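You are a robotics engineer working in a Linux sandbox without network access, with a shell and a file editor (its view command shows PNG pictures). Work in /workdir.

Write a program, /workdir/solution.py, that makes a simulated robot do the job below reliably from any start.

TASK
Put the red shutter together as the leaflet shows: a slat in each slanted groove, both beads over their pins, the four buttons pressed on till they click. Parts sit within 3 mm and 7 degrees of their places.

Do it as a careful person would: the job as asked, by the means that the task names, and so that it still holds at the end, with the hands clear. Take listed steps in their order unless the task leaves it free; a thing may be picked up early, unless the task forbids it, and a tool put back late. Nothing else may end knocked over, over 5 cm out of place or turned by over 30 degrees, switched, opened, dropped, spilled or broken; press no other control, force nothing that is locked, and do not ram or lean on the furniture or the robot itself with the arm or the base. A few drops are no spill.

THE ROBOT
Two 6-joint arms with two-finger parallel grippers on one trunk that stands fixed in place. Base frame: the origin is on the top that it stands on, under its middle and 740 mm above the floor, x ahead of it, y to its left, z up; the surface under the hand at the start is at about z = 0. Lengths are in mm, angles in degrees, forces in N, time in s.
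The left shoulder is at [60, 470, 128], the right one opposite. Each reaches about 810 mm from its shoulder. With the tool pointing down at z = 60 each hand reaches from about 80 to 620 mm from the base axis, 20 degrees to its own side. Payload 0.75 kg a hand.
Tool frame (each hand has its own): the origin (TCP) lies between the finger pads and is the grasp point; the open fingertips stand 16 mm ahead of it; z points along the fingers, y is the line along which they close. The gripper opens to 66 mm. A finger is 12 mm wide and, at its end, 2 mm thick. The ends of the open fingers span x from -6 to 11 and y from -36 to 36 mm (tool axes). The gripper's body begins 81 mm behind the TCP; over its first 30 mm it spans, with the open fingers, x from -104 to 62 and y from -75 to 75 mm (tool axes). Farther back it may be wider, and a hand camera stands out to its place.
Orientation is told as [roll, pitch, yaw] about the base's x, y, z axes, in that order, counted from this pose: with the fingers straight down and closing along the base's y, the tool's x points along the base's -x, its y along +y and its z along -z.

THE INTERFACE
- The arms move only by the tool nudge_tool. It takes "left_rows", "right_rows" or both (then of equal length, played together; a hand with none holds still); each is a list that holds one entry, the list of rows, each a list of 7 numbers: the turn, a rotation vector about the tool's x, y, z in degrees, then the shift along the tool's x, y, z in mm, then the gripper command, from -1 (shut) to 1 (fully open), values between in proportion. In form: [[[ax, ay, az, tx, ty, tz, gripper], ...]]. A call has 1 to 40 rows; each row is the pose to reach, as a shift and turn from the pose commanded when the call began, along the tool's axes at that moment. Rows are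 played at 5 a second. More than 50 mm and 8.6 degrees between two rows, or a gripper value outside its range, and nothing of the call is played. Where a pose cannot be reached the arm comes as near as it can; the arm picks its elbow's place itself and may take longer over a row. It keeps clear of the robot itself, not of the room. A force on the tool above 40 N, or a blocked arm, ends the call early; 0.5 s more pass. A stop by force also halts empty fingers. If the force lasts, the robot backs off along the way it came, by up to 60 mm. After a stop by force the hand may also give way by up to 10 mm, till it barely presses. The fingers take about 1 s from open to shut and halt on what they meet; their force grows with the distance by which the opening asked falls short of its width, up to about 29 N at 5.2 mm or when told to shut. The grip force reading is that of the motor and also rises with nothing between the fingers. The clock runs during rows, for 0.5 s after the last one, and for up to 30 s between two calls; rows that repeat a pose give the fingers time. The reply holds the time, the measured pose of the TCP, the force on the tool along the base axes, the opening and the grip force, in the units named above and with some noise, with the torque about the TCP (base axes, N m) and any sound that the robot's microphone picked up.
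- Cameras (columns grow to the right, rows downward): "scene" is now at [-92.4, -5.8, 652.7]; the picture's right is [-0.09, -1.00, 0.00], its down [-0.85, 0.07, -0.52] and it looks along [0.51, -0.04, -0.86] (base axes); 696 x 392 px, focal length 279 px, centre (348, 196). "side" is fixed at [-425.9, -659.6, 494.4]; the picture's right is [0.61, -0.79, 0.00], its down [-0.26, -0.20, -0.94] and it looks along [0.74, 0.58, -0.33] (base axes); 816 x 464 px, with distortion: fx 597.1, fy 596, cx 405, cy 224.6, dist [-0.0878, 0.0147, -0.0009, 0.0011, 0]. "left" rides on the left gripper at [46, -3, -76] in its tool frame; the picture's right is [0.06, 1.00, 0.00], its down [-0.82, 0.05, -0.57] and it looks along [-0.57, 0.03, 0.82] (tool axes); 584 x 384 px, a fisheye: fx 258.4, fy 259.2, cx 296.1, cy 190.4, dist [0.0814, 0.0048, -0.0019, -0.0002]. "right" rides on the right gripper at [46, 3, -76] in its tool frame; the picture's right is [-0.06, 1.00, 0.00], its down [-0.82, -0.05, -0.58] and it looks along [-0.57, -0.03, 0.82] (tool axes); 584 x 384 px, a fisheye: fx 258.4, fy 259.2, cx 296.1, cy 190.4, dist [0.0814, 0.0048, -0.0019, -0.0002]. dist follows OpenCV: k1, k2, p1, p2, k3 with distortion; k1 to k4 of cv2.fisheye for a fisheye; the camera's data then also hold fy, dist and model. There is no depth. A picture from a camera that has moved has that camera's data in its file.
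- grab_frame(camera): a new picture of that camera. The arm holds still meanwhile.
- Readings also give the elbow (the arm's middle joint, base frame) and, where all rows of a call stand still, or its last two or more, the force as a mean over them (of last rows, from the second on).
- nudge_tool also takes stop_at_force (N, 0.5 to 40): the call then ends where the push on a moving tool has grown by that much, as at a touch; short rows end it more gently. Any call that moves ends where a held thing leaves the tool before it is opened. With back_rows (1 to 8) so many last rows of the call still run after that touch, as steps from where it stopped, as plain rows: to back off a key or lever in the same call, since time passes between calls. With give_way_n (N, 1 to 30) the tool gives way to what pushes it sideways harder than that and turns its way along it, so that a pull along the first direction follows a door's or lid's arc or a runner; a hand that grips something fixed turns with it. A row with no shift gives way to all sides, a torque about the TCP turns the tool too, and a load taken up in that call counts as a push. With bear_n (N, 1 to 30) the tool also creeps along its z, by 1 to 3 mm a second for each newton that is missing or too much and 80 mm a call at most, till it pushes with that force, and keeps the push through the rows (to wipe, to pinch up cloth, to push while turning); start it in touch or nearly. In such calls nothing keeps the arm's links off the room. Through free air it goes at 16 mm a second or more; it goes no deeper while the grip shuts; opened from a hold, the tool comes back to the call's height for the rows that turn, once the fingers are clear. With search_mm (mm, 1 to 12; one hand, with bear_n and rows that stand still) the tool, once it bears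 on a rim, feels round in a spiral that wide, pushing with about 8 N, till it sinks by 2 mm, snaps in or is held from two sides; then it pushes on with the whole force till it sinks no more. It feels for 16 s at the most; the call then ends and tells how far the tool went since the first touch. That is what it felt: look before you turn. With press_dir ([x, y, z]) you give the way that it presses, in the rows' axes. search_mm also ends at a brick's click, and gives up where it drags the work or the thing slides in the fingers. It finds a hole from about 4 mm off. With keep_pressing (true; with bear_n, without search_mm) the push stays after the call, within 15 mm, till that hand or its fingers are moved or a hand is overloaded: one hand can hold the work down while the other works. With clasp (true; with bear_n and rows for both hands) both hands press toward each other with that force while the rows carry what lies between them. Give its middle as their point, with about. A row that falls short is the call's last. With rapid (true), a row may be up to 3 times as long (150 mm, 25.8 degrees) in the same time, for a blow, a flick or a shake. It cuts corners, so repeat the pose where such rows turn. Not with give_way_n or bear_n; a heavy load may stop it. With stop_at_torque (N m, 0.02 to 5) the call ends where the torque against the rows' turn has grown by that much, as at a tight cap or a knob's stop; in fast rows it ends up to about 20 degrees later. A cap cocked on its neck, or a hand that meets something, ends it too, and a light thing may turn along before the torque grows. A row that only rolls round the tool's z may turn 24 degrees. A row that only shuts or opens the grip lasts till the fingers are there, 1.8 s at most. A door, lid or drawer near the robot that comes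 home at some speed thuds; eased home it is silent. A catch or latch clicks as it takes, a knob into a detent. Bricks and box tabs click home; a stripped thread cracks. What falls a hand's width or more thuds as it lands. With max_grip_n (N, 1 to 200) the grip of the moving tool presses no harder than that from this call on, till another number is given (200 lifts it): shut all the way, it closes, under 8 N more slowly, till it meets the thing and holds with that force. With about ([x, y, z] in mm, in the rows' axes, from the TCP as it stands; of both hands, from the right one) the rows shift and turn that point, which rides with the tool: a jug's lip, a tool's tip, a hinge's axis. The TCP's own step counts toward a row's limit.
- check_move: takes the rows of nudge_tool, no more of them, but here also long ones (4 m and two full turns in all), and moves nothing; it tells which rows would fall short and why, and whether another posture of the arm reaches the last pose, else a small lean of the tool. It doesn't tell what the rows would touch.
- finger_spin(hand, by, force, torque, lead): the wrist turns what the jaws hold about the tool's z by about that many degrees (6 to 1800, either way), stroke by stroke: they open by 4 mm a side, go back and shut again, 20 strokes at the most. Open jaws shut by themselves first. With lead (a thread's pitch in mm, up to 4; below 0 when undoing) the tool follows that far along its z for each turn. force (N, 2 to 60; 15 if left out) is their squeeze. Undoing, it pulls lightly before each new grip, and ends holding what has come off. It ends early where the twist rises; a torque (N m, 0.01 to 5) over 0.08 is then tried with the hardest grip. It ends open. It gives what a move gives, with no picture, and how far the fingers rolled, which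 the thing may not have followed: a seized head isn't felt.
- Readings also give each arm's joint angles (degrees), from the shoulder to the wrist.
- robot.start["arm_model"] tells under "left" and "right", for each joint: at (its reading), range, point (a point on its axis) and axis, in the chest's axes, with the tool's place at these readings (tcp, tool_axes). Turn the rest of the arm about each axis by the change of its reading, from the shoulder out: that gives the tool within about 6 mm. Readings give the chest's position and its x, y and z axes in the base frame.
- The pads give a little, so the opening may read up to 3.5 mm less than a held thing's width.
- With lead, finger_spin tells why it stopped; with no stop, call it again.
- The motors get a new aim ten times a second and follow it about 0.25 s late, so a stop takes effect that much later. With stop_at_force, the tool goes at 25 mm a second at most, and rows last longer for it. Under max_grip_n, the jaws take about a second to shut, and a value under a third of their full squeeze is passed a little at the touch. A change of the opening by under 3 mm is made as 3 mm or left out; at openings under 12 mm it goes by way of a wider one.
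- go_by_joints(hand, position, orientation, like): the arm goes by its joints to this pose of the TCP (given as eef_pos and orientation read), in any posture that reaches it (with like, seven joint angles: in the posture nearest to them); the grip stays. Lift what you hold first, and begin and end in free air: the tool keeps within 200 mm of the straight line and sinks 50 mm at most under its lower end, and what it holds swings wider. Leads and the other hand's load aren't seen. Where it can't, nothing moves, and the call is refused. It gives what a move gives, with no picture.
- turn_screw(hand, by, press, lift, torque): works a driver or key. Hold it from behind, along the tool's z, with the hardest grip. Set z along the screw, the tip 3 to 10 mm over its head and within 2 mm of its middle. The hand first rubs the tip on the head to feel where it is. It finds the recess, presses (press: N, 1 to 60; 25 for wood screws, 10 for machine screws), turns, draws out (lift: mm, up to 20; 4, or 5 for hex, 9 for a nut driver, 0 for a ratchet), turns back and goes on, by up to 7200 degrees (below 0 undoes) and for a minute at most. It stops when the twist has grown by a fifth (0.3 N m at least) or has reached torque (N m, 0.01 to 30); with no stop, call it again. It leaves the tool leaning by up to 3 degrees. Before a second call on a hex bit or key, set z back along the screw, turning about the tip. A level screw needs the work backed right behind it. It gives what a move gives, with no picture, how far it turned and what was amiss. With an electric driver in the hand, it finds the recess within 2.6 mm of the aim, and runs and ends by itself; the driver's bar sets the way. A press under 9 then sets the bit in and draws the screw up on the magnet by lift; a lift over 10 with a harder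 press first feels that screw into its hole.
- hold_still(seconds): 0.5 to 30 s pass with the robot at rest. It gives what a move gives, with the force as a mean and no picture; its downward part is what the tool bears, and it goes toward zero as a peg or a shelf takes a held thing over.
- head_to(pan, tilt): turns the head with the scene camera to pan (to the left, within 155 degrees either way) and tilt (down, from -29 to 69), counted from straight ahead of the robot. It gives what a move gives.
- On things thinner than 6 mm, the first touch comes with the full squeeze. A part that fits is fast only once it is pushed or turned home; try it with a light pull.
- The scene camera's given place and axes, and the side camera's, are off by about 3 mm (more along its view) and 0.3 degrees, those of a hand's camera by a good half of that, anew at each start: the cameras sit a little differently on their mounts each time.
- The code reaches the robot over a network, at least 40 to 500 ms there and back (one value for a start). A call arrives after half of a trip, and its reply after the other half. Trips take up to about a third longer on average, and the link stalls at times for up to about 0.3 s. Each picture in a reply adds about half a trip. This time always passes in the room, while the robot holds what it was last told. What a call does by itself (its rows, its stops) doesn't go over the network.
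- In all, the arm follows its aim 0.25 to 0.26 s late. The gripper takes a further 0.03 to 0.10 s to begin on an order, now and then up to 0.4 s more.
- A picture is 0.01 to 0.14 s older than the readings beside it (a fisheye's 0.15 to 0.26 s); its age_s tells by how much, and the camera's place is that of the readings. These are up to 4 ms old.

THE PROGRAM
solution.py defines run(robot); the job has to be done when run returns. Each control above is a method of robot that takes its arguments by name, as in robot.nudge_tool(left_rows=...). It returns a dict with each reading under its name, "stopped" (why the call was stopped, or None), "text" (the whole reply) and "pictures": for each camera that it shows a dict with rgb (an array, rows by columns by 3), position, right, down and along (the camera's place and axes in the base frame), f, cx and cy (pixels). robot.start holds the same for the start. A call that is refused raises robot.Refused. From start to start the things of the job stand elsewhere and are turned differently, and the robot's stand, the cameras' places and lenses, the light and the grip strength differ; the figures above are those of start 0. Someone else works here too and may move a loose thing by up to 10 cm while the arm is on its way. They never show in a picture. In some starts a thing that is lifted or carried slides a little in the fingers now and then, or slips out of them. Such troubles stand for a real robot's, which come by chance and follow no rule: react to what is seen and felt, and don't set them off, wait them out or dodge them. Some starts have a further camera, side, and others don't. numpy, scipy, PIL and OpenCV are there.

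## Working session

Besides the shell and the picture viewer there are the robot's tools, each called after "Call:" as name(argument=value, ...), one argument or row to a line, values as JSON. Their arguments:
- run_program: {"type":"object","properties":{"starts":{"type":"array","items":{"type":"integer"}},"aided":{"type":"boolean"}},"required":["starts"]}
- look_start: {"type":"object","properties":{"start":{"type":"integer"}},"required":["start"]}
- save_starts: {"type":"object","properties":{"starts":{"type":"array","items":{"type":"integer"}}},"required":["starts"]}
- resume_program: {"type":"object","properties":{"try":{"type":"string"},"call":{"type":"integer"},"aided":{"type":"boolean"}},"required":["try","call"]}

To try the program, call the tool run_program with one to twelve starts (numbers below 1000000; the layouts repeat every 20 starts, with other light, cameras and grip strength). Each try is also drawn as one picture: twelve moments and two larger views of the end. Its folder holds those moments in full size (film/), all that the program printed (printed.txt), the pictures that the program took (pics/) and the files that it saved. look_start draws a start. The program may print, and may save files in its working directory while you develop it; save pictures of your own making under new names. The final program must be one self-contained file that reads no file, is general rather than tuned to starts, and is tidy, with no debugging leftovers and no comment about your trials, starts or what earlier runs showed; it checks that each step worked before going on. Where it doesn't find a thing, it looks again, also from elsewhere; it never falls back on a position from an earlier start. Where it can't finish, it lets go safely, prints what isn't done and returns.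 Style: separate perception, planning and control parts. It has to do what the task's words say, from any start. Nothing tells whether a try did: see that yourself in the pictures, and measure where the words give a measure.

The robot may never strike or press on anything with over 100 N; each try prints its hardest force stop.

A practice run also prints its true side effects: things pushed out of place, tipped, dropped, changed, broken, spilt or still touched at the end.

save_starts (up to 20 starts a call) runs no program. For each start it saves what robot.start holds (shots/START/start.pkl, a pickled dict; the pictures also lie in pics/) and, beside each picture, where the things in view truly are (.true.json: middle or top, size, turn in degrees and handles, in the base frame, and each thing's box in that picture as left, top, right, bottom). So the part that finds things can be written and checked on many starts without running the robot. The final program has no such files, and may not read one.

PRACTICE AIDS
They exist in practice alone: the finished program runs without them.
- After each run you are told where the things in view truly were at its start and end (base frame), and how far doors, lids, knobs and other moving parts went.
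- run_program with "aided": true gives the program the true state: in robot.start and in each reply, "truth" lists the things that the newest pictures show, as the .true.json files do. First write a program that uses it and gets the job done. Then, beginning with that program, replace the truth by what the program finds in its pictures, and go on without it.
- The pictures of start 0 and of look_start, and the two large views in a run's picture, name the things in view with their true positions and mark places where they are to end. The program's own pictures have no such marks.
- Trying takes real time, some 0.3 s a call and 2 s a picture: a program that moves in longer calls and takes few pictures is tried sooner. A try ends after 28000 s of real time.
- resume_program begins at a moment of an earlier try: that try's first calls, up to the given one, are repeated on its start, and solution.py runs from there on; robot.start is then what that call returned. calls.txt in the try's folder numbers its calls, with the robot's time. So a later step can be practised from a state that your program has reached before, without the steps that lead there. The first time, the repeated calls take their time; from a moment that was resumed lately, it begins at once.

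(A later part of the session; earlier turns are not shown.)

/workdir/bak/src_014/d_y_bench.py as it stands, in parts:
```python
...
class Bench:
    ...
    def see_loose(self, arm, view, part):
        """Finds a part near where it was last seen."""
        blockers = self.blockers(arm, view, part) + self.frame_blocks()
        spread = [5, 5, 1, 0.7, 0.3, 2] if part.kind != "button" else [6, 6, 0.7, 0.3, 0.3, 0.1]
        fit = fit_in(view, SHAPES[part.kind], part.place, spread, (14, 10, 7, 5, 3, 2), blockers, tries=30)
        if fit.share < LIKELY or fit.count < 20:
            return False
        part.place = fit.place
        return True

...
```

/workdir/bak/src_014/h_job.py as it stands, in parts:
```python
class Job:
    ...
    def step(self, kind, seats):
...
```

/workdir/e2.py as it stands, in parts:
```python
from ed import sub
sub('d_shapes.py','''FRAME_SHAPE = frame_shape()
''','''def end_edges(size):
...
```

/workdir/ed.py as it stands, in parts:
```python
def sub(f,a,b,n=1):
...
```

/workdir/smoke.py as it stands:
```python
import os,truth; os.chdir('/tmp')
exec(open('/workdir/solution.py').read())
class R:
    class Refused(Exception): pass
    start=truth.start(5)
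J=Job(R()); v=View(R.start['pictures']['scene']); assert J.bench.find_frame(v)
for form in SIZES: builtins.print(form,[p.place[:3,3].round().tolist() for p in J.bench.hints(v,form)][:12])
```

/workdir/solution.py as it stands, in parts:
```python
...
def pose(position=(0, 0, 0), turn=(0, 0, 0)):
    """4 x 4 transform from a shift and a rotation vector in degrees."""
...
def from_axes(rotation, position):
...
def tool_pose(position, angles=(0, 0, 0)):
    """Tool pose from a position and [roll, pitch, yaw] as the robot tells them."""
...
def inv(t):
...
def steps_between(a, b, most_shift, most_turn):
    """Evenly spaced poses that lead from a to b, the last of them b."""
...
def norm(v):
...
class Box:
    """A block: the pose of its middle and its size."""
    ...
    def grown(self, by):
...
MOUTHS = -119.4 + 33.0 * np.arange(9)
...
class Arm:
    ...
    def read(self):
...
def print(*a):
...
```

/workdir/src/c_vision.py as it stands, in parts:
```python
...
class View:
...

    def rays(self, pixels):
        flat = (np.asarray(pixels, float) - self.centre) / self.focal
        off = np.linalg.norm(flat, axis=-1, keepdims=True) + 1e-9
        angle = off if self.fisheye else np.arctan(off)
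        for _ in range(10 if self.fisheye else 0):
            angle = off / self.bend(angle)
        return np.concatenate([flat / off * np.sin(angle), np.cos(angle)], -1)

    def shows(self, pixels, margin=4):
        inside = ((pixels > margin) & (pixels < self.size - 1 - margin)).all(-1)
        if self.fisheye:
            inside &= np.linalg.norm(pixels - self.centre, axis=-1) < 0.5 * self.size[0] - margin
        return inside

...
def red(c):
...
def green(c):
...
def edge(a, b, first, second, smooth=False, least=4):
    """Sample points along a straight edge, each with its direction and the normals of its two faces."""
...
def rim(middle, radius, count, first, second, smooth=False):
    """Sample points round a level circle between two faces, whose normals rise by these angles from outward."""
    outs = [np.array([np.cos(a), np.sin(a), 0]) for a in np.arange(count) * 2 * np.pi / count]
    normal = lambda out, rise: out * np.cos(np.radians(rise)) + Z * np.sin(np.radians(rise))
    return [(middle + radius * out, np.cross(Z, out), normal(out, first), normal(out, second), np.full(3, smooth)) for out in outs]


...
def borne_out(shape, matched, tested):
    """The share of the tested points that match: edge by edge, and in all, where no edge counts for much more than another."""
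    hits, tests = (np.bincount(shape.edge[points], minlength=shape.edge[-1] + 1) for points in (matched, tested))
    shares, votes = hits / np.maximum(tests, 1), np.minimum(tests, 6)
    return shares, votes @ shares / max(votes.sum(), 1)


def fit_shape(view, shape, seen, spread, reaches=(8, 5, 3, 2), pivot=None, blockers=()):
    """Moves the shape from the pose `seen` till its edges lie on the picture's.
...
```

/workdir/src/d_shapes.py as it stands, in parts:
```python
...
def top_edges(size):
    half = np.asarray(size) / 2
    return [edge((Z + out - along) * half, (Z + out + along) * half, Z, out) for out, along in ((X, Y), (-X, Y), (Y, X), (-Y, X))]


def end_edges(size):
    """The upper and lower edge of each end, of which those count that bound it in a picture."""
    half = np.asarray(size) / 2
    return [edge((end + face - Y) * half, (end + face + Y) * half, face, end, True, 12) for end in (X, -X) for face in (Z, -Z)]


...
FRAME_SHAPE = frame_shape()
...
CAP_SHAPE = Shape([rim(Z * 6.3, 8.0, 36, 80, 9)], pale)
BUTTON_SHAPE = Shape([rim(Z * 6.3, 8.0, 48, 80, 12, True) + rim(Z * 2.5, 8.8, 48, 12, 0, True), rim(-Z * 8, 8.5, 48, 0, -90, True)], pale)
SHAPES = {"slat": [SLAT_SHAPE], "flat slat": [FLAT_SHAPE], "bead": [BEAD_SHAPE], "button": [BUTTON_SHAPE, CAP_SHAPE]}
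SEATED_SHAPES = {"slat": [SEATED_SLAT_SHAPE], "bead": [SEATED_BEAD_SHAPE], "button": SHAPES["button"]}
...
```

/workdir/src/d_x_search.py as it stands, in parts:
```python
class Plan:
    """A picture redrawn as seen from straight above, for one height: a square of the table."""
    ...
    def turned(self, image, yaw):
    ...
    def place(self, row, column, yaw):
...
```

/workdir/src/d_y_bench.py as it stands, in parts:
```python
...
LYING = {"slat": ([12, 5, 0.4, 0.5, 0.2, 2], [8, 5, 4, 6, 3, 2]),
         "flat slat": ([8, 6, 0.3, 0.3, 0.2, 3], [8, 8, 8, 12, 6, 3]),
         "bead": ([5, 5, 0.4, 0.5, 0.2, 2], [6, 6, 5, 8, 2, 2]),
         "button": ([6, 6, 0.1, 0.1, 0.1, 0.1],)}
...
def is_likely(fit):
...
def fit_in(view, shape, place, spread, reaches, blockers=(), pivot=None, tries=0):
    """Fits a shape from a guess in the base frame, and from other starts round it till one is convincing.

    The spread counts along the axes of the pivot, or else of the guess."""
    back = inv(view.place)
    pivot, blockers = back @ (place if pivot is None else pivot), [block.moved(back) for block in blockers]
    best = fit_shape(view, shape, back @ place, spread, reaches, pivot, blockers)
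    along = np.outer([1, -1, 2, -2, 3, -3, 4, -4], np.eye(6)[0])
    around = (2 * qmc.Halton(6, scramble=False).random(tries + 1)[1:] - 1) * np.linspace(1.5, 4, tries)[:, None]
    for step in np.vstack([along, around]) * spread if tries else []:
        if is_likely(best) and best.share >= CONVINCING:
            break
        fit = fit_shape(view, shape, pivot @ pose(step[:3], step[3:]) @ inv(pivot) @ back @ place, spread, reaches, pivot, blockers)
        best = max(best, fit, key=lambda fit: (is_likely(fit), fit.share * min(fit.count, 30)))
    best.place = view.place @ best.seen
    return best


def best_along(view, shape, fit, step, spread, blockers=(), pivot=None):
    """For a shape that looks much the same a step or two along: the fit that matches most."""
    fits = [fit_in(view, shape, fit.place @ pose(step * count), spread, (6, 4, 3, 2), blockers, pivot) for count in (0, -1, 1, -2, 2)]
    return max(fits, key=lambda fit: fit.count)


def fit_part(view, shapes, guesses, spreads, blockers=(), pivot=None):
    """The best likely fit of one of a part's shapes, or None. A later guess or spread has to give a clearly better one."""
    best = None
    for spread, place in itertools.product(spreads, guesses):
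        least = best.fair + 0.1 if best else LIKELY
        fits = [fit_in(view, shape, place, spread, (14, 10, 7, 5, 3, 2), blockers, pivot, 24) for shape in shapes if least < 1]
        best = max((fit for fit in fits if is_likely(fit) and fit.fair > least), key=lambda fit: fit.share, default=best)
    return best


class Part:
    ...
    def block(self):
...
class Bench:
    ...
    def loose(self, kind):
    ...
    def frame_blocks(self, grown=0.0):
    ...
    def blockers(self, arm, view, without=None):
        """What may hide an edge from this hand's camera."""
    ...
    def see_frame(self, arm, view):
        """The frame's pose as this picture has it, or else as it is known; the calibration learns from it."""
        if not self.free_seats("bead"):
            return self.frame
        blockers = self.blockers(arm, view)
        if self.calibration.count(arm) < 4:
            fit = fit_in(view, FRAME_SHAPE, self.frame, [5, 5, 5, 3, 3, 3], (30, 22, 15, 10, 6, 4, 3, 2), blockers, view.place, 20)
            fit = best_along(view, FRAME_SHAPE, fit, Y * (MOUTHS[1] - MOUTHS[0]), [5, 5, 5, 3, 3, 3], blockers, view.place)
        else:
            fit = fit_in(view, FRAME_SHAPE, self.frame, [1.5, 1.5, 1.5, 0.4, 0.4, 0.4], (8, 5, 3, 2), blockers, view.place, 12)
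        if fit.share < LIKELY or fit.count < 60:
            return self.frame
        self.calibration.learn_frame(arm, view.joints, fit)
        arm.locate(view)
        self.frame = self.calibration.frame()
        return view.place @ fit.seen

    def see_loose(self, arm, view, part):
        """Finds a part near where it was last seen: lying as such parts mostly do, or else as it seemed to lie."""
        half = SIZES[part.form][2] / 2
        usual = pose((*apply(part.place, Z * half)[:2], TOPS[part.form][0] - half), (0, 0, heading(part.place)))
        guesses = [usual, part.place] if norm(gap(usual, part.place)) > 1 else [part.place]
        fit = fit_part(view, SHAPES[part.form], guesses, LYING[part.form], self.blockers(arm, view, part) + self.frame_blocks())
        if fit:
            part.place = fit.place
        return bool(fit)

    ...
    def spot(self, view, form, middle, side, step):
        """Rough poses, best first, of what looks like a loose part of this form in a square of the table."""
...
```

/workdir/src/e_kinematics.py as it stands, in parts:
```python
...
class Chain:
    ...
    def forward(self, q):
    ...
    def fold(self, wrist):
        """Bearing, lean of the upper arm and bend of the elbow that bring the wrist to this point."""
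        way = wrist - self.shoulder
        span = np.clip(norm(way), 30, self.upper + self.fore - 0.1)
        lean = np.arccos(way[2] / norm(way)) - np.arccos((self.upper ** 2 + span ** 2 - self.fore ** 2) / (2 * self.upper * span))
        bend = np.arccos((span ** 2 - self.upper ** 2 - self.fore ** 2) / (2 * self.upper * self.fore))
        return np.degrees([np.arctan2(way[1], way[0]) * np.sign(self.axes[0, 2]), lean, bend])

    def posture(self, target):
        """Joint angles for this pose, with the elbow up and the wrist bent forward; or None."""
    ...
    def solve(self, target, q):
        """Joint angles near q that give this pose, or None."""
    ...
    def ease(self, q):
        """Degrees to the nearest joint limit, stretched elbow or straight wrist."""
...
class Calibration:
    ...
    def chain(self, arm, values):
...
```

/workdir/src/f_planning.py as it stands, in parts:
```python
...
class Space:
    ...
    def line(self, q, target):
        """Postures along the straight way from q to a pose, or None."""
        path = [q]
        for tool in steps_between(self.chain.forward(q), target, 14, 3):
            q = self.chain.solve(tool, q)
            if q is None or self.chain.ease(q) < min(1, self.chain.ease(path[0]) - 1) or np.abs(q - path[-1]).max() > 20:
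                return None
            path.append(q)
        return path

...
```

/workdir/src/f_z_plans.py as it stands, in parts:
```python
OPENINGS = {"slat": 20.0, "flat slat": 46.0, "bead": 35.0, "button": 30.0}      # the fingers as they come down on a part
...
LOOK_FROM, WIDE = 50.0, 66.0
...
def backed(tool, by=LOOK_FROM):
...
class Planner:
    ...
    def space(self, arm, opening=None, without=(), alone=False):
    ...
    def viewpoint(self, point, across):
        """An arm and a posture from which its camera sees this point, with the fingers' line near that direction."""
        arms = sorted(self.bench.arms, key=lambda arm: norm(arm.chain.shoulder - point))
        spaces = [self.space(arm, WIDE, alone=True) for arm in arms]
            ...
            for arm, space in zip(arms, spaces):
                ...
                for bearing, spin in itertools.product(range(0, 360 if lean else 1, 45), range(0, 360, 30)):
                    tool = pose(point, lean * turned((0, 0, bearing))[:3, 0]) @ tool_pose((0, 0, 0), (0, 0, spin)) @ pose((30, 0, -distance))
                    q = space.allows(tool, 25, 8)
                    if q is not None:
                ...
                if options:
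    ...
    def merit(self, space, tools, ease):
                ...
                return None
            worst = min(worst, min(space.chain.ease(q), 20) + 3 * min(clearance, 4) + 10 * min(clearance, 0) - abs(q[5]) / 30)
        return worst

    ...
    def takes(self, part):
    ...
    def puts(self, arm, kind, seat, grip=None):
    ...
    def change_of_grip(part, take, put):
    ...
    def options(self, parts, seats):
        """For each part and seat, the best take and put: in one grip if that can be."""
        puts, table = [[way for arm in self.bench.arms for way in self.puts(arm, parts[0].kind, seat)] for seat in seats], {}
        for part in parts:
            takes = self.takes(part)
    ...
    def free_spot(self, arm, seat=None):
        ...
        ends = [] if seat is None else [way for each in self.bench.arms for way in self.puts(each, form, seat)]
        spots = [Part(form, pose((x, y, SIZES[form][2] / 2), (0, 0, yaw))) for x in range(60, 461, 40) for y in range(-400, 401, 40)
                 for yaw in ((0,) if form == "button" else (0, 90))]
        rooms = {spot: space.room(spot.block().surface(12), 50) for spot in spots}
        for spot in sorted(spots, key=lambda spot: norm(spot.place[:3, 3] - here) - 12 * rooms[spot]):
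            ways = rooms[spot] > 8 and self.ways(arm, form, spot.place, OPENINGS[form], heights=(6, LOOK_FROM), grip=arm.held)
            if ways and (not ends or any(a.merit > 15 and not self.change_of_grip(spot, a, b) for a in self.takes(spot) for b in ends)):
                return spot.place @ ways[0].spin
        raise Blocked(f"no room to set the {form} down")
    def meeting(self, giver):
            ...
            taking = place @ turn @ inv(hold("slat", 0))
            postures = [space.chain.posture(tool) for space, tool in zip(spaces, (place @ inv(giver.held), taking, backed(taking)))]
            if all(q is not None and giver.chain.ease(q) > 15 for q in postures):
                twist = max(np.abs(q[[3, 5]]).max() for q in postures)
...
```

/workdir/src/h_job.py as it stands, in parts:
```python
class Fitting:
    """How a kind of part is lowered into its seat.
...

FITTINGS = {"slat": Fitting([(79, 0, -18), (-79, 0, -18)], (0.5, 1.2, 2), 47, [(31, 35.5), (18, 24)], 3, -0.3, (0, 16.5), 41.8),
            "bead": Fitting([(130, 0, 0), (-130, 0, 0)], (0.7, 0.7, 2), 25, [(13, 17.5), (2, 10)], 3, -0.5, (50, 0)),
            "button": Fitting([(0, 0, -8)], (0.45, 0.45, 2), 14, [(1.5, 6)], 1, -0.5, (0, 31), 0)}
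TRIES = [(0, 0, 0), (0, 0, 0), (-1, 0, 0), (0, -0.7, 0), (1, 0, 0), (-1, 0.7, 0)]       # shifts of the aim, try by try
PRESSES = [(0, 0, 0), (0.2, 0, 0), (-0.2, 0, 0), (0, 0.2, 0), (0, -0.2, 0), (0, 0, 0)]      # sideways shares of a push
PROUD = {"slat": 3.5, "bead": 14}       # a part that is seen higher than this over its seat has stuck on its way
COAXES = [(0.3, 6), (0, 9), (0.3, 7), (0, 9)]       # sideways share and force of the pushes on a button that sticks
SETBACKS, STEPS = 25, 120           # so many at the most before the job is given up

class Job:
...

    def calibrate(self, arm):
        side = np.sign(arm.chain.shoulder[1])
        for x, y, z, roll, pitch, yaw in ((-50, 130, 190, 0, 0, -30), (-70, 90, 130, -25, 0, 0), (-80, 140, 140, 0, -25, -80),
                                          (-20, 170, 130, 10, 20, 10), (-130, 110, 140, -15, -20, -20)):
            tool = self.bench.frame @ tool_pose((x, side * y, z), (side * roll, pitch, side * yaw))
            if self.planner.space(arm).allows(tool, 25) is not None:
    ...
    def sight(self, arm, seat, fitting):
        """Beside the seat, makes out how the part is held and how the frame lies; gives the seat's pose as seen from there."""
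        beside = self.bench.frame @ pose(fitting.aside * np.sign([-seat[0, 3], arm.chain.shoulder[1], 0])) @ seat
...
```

```bash
cd /workdir && awk 'length>120 && length<=124 {print FILENAME": "FNR": "length": "$0}' src/*.py; grep -n "on_level\|\.rays(" dev.py hooks.py smoke.py dry.py
```

```text
src/00_head.py: 1: 124: """Puts the red shutter together: nine slats into their grooves, two beads over their pins, four buttons on till they click.
src/c_vision.py: 24: 121:         self.finger_line = 0.3 * self.size[1] * self.fisheye        # below this row, black is a finger that hides things
src/d_x_search.py: 61: 121:         plain = over(np.maximum(green(self.rgb), red(self.rgb)) * self.known, ring) > 0.55 * over(self.known, ring) + 0.1
src/d_y_bench.py: 51: 123:     """The best likely fit of one of a part's shapes, or None. A later guess or spread has to give a clearly better one."""
src/d_y_bench.py: 56: 121:         best = max((fit for fit in fits if is_likely(fit) and fit.fair > least), key=lambda fit: fit.share, default=best)
src/d_y_bench.py: 128: 123:             fit = best_along(view, FRAME_SHAPE, fit, Y * (MOUTHS[1] - MOUTHS[0]), [5, 5, 5, 3, 3, 3], blockers, view.place)
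src/d_y_bench.py: 183: 122:                 plan = Plan(view, middle, side, top - 6, step, ignored + [p.block().grown(5) for p in self.loose("slat")])
src/e_kinematics.py: 18: 123:         self.upper, self.fore, self.hand = norm(elbow - self.shoulder), norm(wrist - elbow), norm(self.tool[:3, 3] - wrist)
src/f_planning.py: 14: 121:     return Box(from_axes(np.array([along, across, np.cross(along, across)]).T, (a + b) / 2), (norm(b - a), width, width))
src/f_planning.py: 97: 121:             if q is None or self.chain.ease(q) < min(1, self.chain.ease(path[0]) - 1) or np.abs(q - path[-1]).max() > 20:
src/f_planning.py: 119: 122:         for up, back in ((35, 0), (70, 0), (35, 50), (70, 60), (130, 30), (130, 120), (200, 100), (60, -80), (150, -100)):
src/f_z_plans.py: 3: 121: OPENINGS = {"slat": 20.0, "flat slat": 46.0, "bead": 35.0, "button": 30.0}      # the fingers as they come down on a part
src/f_z_plans.py: 161: 122:         """A pose on the bare table where the arm can set its part down; if a seat is given, handy for taking it there."""
src/h_job.py: 233: 124:         """Brings the held part over this place. Tells whether it is fit to be stood there; a slat is looked at for that."""
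src/h_job.py: 315: 121:         """Presses on a part's top with the shut fingertips, turned as in that pose, harder and harder till it clicks."""
```

```bash
cd /workdir && python3 - <<'E'
from ed import sub
sub('00_head.py','"""Puts the red shutter together: nine slats into their grooves, two beads over their pins, four buttons on till they click.',
 '"""Puts the red shutter together: nine slats in their grooves, two beads over their pins, four buttons clicked on.')
s=open('src/c_vision.py').read()
a=s.index('    def rays(self, pixels):'); b=s.index('    def shows(self')
open('src/c_vision.py','w').write(s[:a]+s[b:])
sub('c_vision.py','self.fisheye        # below this row, black is a finger that hides things','self.fisheye        # below this row, what is black is a finger')
sub('c_vision.py','''    return [(middle + radius * out, np.cross(Z, out), normal(out, first), normal(out, second), np.full(3, smooth)) for out in outs]''',
'''    return [(middle + radius * out, np.cross(Z, out), normal(out, first), normal(out, second), np.full(3, smooth))
            for out in outs]''')
sub('c_vision.py','"""The share of the tested points that match: edge by edge, and in all, where no edge counts for much more than another."""',
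 '"""The share of the tested points that match: edge by edge, and in all, with long edges held to a few votes."""')
sub('d_shapes.py','''    return [edge((Z + out - along) * half, (Z + out + along) * half, Z, out) for out, along in ((X, Y), (-X, Y), (Y, X), (-Y, X))]''',
'''    return [edge((Z + out - along) * half, (Z + out + along) * half, Z, out)
            for out, along in ((X, Y), (-X, Y), (Y, X), (-Y, X))]''')
sub('d_shapes.py','''face, end, True, 12) for end in (X, -X) for face in (Z, -Z)]''','''face, end, True, 12)
            for end in (X, -X) for face in (Z, -Z)]''')
sub('d_shapes.py','''12, 0, True), rim(-Z * 8, 8.5, 48, 0, -90, True)], pale)''','''12, 0, True),
                      rim(-Z * 8, 8.5, 48, 0, -90, True)], pale)''')
sub('d_x_search.py','''        plain = over(np.maximum(green(self.rgb), red(self.rgb)) * self.known, ring) > 0.55 * over(self.known, ring) + 0.1
''','''        ground = np.maximum(green(self.rgb), red(self.rgb)) * self.known
        plain = over(ground, ring) > 0.55 * over(self.known, ring) + 0.1
''')
sub('d_y_bench.py','''        fit = fit_shape(view, shape, pivot @ pose(step[:3], step[3:]) @ inv(pivot) @ back @ place, spread, reaches, pivot, blockers)
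''','''        start = pivot @ pose(step[:3], step[3:]) @ inv(pivot) @ back @ place
        fit = fit_shape(view, shape, start, spread, reaches, pivot, blockers)
''')
sub('d_y_bench.py','''blockers, pivot) for count in (0, -1, 1, -2, 2)]''','''blockers, pivot)
            for count in (0, -1, 1, -2, 2)]''')
sub('d_y_bench.py','"""The best likely fit of one of a part\'s shapes, or None. A later guess or spread has to give a clearly better one."""',
 '"""The best likely fit of one of a part\'s shapes, or None. A later guess or spread has to do clearly better."""')
sub('d_y_bench.py','''pivot, 24) for shape in shapes if least < 1]
        best = max((fit for fit in fits if is_likely(fit) and fit.fair > least), key=lambda fit: fit.share, default=best)
''','''pivot, 24)
                for shape in shapes if least < 1]
        better = [fit for fit in fits if is_likely(fit) and fit.fair > least]
        best = max(better, key=lambda fit: fit.share, default=best)
''')
sub('d_y_bench.py','''            fit = fit_in(view, FRAME_SHAPE, self.frame, [5, 5, 5, 3, 3, 3], (30, 22, 15, 10, 6, 4, 3, 2), blockers, view.place, 20)
            fit = best_along(view, FRAME_SHAPE, fit, Y * (MOUTHS[1] - MOUTHS[0]), [5, 5, 5, 3, 3, 3], blockers, view.place)
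        else:
            fit = fit_in(view, FRAME_SHAPE, self.frame, [1.5, 1.5, 1.5, 0.4, 0.4, 0.4], (8, 5, 3, 2), blockers, view.place, 12)
''','''            wide = [5, 5, 5, 3, 3, 3]
            fit = fit_in(view, FRAME_SHAPE, self.frame, wide, (30, 22, 15, 10, 6, 4, 3, 2), blockers, view.place, 20)
            fit = best_along(view, FRAME_SHAPE, fit, Y * (MOUTHS[1] - MOUTHS[0]), wide, blockers, view.place)
        else:
            narrow = [1.5, 1.5, 1.5, 0.4, 0.4, 0.4]
            fit = fit_in(view, FRAME_SHAPE, self.frame, narrow, (8, 5, 3, 2), blockers, view.place, 12)
''')
sub('d_y_bench.py','''        fit = fit_part(view, SHAPES[part.form], guesses, LYING[part.form], self.blockers(arm, view, part) + self.frame_blocks())
''','''        blockers = self.blockers(arm, view, part) + self.frame_blocks()
        fit = fit_part(view, SHAPES[part.form], guesses, LYING[part.form], blockers)
''')
sub('d_y_bench.py','''                plan = Plan(view, middle, side, top - 6, step, ignored + [p.block().grown(5) for p in self.loose("slat")])
''','''                slats = [p.block().grown(5) for p in self.loose("slat")]
                plan = Plan(view, middle, side, top - 6, step, ignored + slats)
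''')
sub('e_kinematics.py','''        self.upper, self.fore, self.hand = norm(elbow - self.shoulder), norm(wrist - elbow), norm(self.tool[:3, 3] - wrist)
''','''        self.upper, self.fore = norm(elbow - self.shoulder), norm(wrist - elbow)
        self.hand = norm(self.tool[:3, 3] - wrist)
''')
sub('e_kinematics.py','''        lean = np.arccos(way[2] / norm(way)) - np.arccos((self.upper ** 2 + span ** 2 - self.fore ** 2) / (2 * self.upper * span))
''','''        rise = np.arccos((self.upper ** 2 + span ** 2 - self.fore ** 2) / (2 * self.upper * span))
        lean = np.arccos(way[2] / norm(way)) - rise
''')
sub('f_planning.py','''    return Box(from_axes(np.array([along, across, np.cross(along, across)]).T, (a + b) / 2), (norm(b - a), width, width))
''','''    axes = np.array([along, across, np.cross(along, across)]).T
    return Box(from_axes(axes, (a + b) / 2), (norm(b - a), width, width))
''')
sub('f_planning.py','''        path = [q]
        for tool in steps_between(self.chain.forward(q), target, 14, 3):
            q = self.chain.solve(tool, q)
            if q is None or self.chain.ease(q) < min(1, self.chain.ease(path[0]) - 1) or''','''        path, least = [q], min(1, self.chain.ease(q) - 1)
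        for tool in steps_between(self.chain.forward(q), target, 14, 3):
            q = self.chain.solve(tool, q)
            if q is None or self.chain.ease(q) < least or''')
sub('f_planning.py','''(130, 120), (200, 100), (60, -80), (150, -100)):''','''(130, 120), (200, 100),
                         (60, -80), (150, -100)):''')
sub('f_z_plans.py','''30.0}      # the fingers as they come down on a part''','''30.0}      # the fingers as they come to a part''')
sub('f_z_plans.py','''                    tool = pose(point, lean * turned((0, 0, bearing))[:3, 0]) @ tool_pose((0, 0, 0), (0, 0, spin)) @ pose((30, 0, -distance))
''','''                    leaning = pose(point, lean * turned((0, 0, bearing))[:3, 0])
                    tool = leaning @ tool_pose((0, 0, 0), (0, 0, spin)) @ pose((30, 0, -distance))
''')
sub('f_z_plans.py','''            worst = min(worst, min(space.chain.ease(q), 20) + 3 * min(clearance, 4) + 10 * min(clearance, 0) - abs(q[5]) / 30)
''','''            comfort = min(space.chain.ease(q), 20) + 3 * min(clearance, 4) + 10 * min(clearance, 0) - abs(q[5]) / 30
            worst = min(worst, comfort)
''')
sub('f_z_plans.py','''        puts, table = [[way for arm in self.bench.arms for way in self.puts(arm, parts[0].kind, seat)] for seat in seats], {}
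''','''        puts = [[way for arm in self.bench.arms for way in self.puts(arm, parts[0].kind, seat)] for seat in seats]
        table = {}
''')
sub('f_z_plans.py','"""A pose on the bare table where the arm can set its part down; if a seat is given, handy for taking it there."""',
 '"""A pose on the bare table where the arm can set its part down; with a seat, handy for taking it there."""')
sub('f_z_plans.py','''(0, 0, yaw))) for x in range(60, 461, 40) for y in range(-400, 401, 40)
                 for yaw in ((0,) if form == "button" else (0, 90))]''','''(0, 0, yaw))) for x in range(60, 461, 40)
                 for y in range(-400, 401, 40) for yaw in ((0,) if form == "button" else (0, 90))]''')
sub('f_z_plans.py','''            ways = rooms[spot] > 8 and self.ways(arm, form, spot.place, OPENINGS[form], heights=(6, LOOK_FROM), grip=arm.held)
            if ways and (not ends or any(a.merit > 15 and not self.change_of_grip(spot, a, b) for a in self.takes(spot) for b in ends)):
''','''            if rooms[spot] <= 8:
                continue
            ways = self.ways(arm, form, spot.place, OPENINGS[form], heights=(6, LOOK_FROM), grip=arm.held)
            if ways and (not ends or any(a.merit > 15 and not self.change_of_grip(spot, a, b)
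                                         for a in self.takes(spot) for b in ends)):
''')
sub('f_z_plans.py','''            postures = [space.chain.posture(tool) for space, tool in zip(spaces, (place @ inv(giver.held), taking, backed(taking)))]
''','''            tools = (place @ inv(giver.held), taking, backed(taking))
            postures = [space.chain.posture(tool) for space, tool in zip(spaces, tools)]
''')
sub('h_job.py','''FITTINGS = {"slat": Fitting([(79, 0, -18), (-79, 0, -18)], (0.5, 1.2, 2), 47, [(31, 35.5), (18, 24)], 3, -0.3, (0, 16.5), 41.8),
            "bead": Fitting([(130, 0, 0), (-130, 0, 0)], (0.7, 0.7, 2), 25, [(13, 17.5), (2, 10)], 3, -0.5, (50, 0)),
            "button": Fitting([(0, 0, -8)], (0.45, 0.45, 2), 14, [(1.5, 6)], 1, -0.5, (0, 31), 0)}
''','''FITTINGS = {
    "slat": Fitting(ends=[(79, 0, -18), (-79, 0, -18)], within=(0.5, 1.2, 2), above=47, stages=[(31, 35.5), (18, 24)],
                    tries=3, aim=-0.3, aside=(0, 16.5), stands=41.8),
    "bead": Fitting(ends=[(130, 0, 0), (-130, 0, 0)], within=(0.7, 0.7, 2), above=25, stages=[(13, 17.5), (2, 10)],
                    tries=3, aim=-0.5, aside=(50, 0)),
    "button": Fitting(ends=[(0, 0, -8)], within=(0.45, 0.45, 2), above=14, stages=[(1.5, 6)],
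                      tries=1, aim=-0.5, aside=(0, 31), stands=0)}
''')
sub('h_job.py','''        for x, y, z, roll, pitch, yaw in ((-50, 130, 190, 0, 0, -30), (-70, 90, 130, -25, 0, 0), (-80, 140, 140, 0, -25, -80),
                                          (-20, 170, 130, 10, 20, 10), (-130, 110, 140, -15, -20, -20)):
''','''        for x, y, z, roll, pitch, yaw in VANTAGES:
''')
sub('h_job.py','''SETBACKS, STEPS = 25, 120''','''VANTAGES = [(-50, 130, 190, 0, 0, -30), (-70, 90, 130, -25, 0, 0), (-80, 140, 140, 0, -25, -80),
            (-20, 170, 130, 10, 20, 10), (-130, 110, 140, -15, -20, -20)]       # the left hand's, in the frame's axes
SETBACKS, STEPS = 25, 120''')
sub('h_job.py','''    def calibrate(self, arm):
''','''    def calibrate(self, arm):
        """Looks at the frame from several vantages, which tells how the arm stands against its readings."""
''')
sub('h_job.py','"""Brings the held part over this place. Tells whether it is fit to be stood there; a slat is looked at for that."""',
 '"""Brings the held part over this place. Tells whether it is fit to be stood there; a slat is looked at."""')
sub('h_job.py','"""Beside the seat, makes out how the part is held and how the frame lies; gives the seat\'s pose as seen from there."""',
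 '"""Beside the seat, makes out how the part is held and how the frame lies; gives the seat\'s pose so seen."""')
sub('h_job.py','"""Presses on a part\'s top with the shut fingertips, turned as in that pose, harder and harder till it clicks."""',
 '"""Presses on a part\'s top with the shut fingertips, turned as in that pose, ever harder till it clicks."""')
E
awk 'length>120 {print FILENAME": "FNR": "length": "$0}' src/*.py; cat src/*.py > solution.py; python3 -c "import ast;ast.parse(open('solution.py').read())"; wc solution.py; cat smoke.py; python3 smoke.py
```

```text
 1819 11417 89639 solution.py
import os,truth; os.chdir('/tmp')
exec(open('/workdir/solution.py').read())
class R:
    class Refused(Exception): pass
    start=truth.start(5)
J=Job(R()); v=View(R.start['pictures']['scene']); assert J.bench.find_frame(v)
for form in SIZES: builtins.print(form,[p.place[:3,3].round().tolist() for p in J.bench.hints(v,form)][:12])Traceback (most recent call last):
  File "/workdir/smoke.py", line 7, in <module>
    for form in SIZES: builtins.print(form,[p.place[:3,3].round().tolist() for p in J.bench.hints(v,form)][:12])
                       ^^^^^^^^
NameError: name 'builtins' is not defined. Did you forget to import 'builtins'?
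```

```bash
cd /workdir && sed -i '1s/.*/import os,truth,builtins; os.chdir("\/tmp")/' smoke.py && python3 smoke.py && cat > lint.py <<'E'
import ast,builtins,re,collections,symtable
src=open('/workdir/solution.py').read(); t=ast.parse(src)
# undefined globals
top=symtable.symtable(src,'s','exec'); G={s.get_name() for s in top.get_symbols() if s.is_assigned() or s.is_imported() or s.is_namespace()}
def walk(tb):
    for s in tb.get_symbols():
        if s.is_referenced() and s.is_global() and s.get_name() not in G and not hasattr(builtins,s.get_name()): print('undefined',s.get_name(),tb.get_name())
        if tb.get_type()=='function' and s.is_local() and not s.is_referenced() and not s.is_parameter() and s.get_name()!='_':
            if not any(s.get_name() in [x.get_name() for x in c.get_symbols()] for c in tb.get_children()): print('unused local',s.get_name(),tb.get_name())
    for c in tb.get_children(): walk(c)
walk(top)
names=collections.Counter(re.findall(r'[A-Za-z_]\w*',src))
for n in ast.walk(t):
    if isinstance(n,(ast.FunctionDef,ast.ClassDef)) and names[n.name]<2: print('unused def',n.name)
for g in G:
    if names[g]<2: print('unused global',g)
for n in ast.walk(t):
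    if isinstance(n,ast.Attribute) and isinstance(n.ctx,ast.Store) and len(re.findall(r'\.'+n.attr+r'\b',src))<2: print('unused attr',n.attr)
print('blank3',[i for i,m in enumerate(re.finditer(r'\n\n\n\n',src))])
E
python3 lint.py; cat dry.py | head -40
```

```text
slat [[281.0, -416.0, 24.0], [292.0, -449.0, 24.0], [245.0, 223.0, 24.0], [263.0, 288.0, 24.0], [254.0, 256.0, 24.0], [272.0, -383.0, 24.0], [237.0, 190.0, 24.0], [272.0, 321.0, 24.0], [301.0, -483.0, 24.0], [382.0, -372.0, 24.0], [179.0, -500.0, 24.0], [401.0, -401.0, 24.0]]
flat slat [[-23.0, 552.0, 24.0], [-47.0, -552.0, 24.0], [6.0, -556.0, 46.0], [-26.0, 568.0, 4.0], [5.0, 550.0, 46.0], [-52.0, -589.0, 4.0], [251.0, 196.0, 4.0], [286.0, -401.0, 4.0], [277.0, -387.0, 24.0], [264.0, -373.0, 46.0], [241.0, 189.0, 24.0], [231.0, 183.0, 46.0]]
bead [[139.0, -102.0, 16.0], [97.0, -105.0, 16.0]]
button [[120.0, 272.0, 8.0], [120.0, -372.0, 8.0], [-36.0, -98.0, 8.0], [96.0, 158.0, 8.0], [254.0, -324.0, 8.0], [360.0, 322.0, 8.0], [-60.0, 232.0, 8.0], [620.0, 460.0, 8.0], [222.0, -516.0, 8.0], [120.0, -286.0, 8.0], [146.0, -292.0, 8.0], [100.0, 82.0, 8.0]]
unused local normal rim
unused local half top_edges
unused local half end_edges
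unused local half foot_edges
unused local spread fit_part
unused local place fit_part
unused local least fit_part
unused local close forget
unused local height spot
unused local tool arm_blocks
unused local square delivery
unused local rivals delivery
unused local ends options
unused local seat options
unused local space free_spot
unused local grip play
unused local stops paced
unused def run
unused global run
blank3 []
# kinematic dry run of the job with perfect perception:  dry.py mode k...   (mode: plain | button | flat | bead)
import os; os.environ['OMP_NUM_THREADS']=os.environ['OPENBLAS_NUM_THREADS']='1'
from t9 import *
import dev,traceback
from multiprocessing import Pool
G=dev.__dict__
def rig(J,out):
    B=J.bench
    for arm in J.arms:
        arm.q=arm.joints(); arm.w=66.; arm.aim_known=True
        arm.joints=lambda arm=arm: arm.q
        arm.width=lambda arm=arm: arm.w
        arm.look=lambda: None
        def follow(path,arm=arm,**k): arm.q=np.array(path[-1]); return True
        arm.follow=follow
        def grip(o,rows=2,arm=arm):
            arm.opening=o; tip=apply(arm.place(),(2,0,10))
            cand=[(Box(a.place()@a.held,SIZES[a.part.form]),7) for a in J.arms if a.part]+[(p.block(),SIZES[p.form][1]) for p in B.resting()]
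            arm.w=o if o else next((w for b,w in cand if b.distance(tip)<1),0)
        arm.grip=grip
        def push(*a): J.link.clicked=True; return True
        arm.push=push
    B.see_loose=lambda *a: True; B.see_frame=lambda *a: B.frame; B.see_held=lambda *a: True; B.see_offered=lambda v,p: p; B.see_seated=lambda *a: 0
    def stand(arm,place): J.go(arm,lifted(place,25)@inv(arm.held)); J.straight(arm,lifted(place,-5.5)@inv(arm.held))
    J.stand=stand; J.prepare=lambda: None
    def search(kind): raise GiveUp('search')
    J.search=search
    for name in('pass_slat','set_down'):
        def f(*a,name=name,g=getattr(J,name)): out.append(name[0].upper()); return g(*a)
        setattr(J,name,f)
    def take(part,seat,way,g=J.take): out.append(' %s%s%d'%(part.form[:2],way.arm.side[0],way.lean)); return g(part,seat,way)
    J.take=take
    G['print']=lambda *a: out.append('<'+a[0][9:]+'>')
    for arm in J.arms: J.park(arm)
def seat_all(J,kinds):
    for kind in kinds:
        for p,s in zip(J.bench.loose(kind),SEATS[kind]): p.seat=s; p.place=J.bench.frame@s; p.seated=True
def free(J,part,room):
    return Space(J.arms[0].chain,J.bench.obstacles([part]),30).room(part.block().surface(6))>room
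def one(a):
```

```bash
cd /workdir && cp solution.py bak/solution_clean_038.py && md5sum solution.py
```

```text
756b15729ff8fed4d1ea4298ad8f707e  solution.py
```

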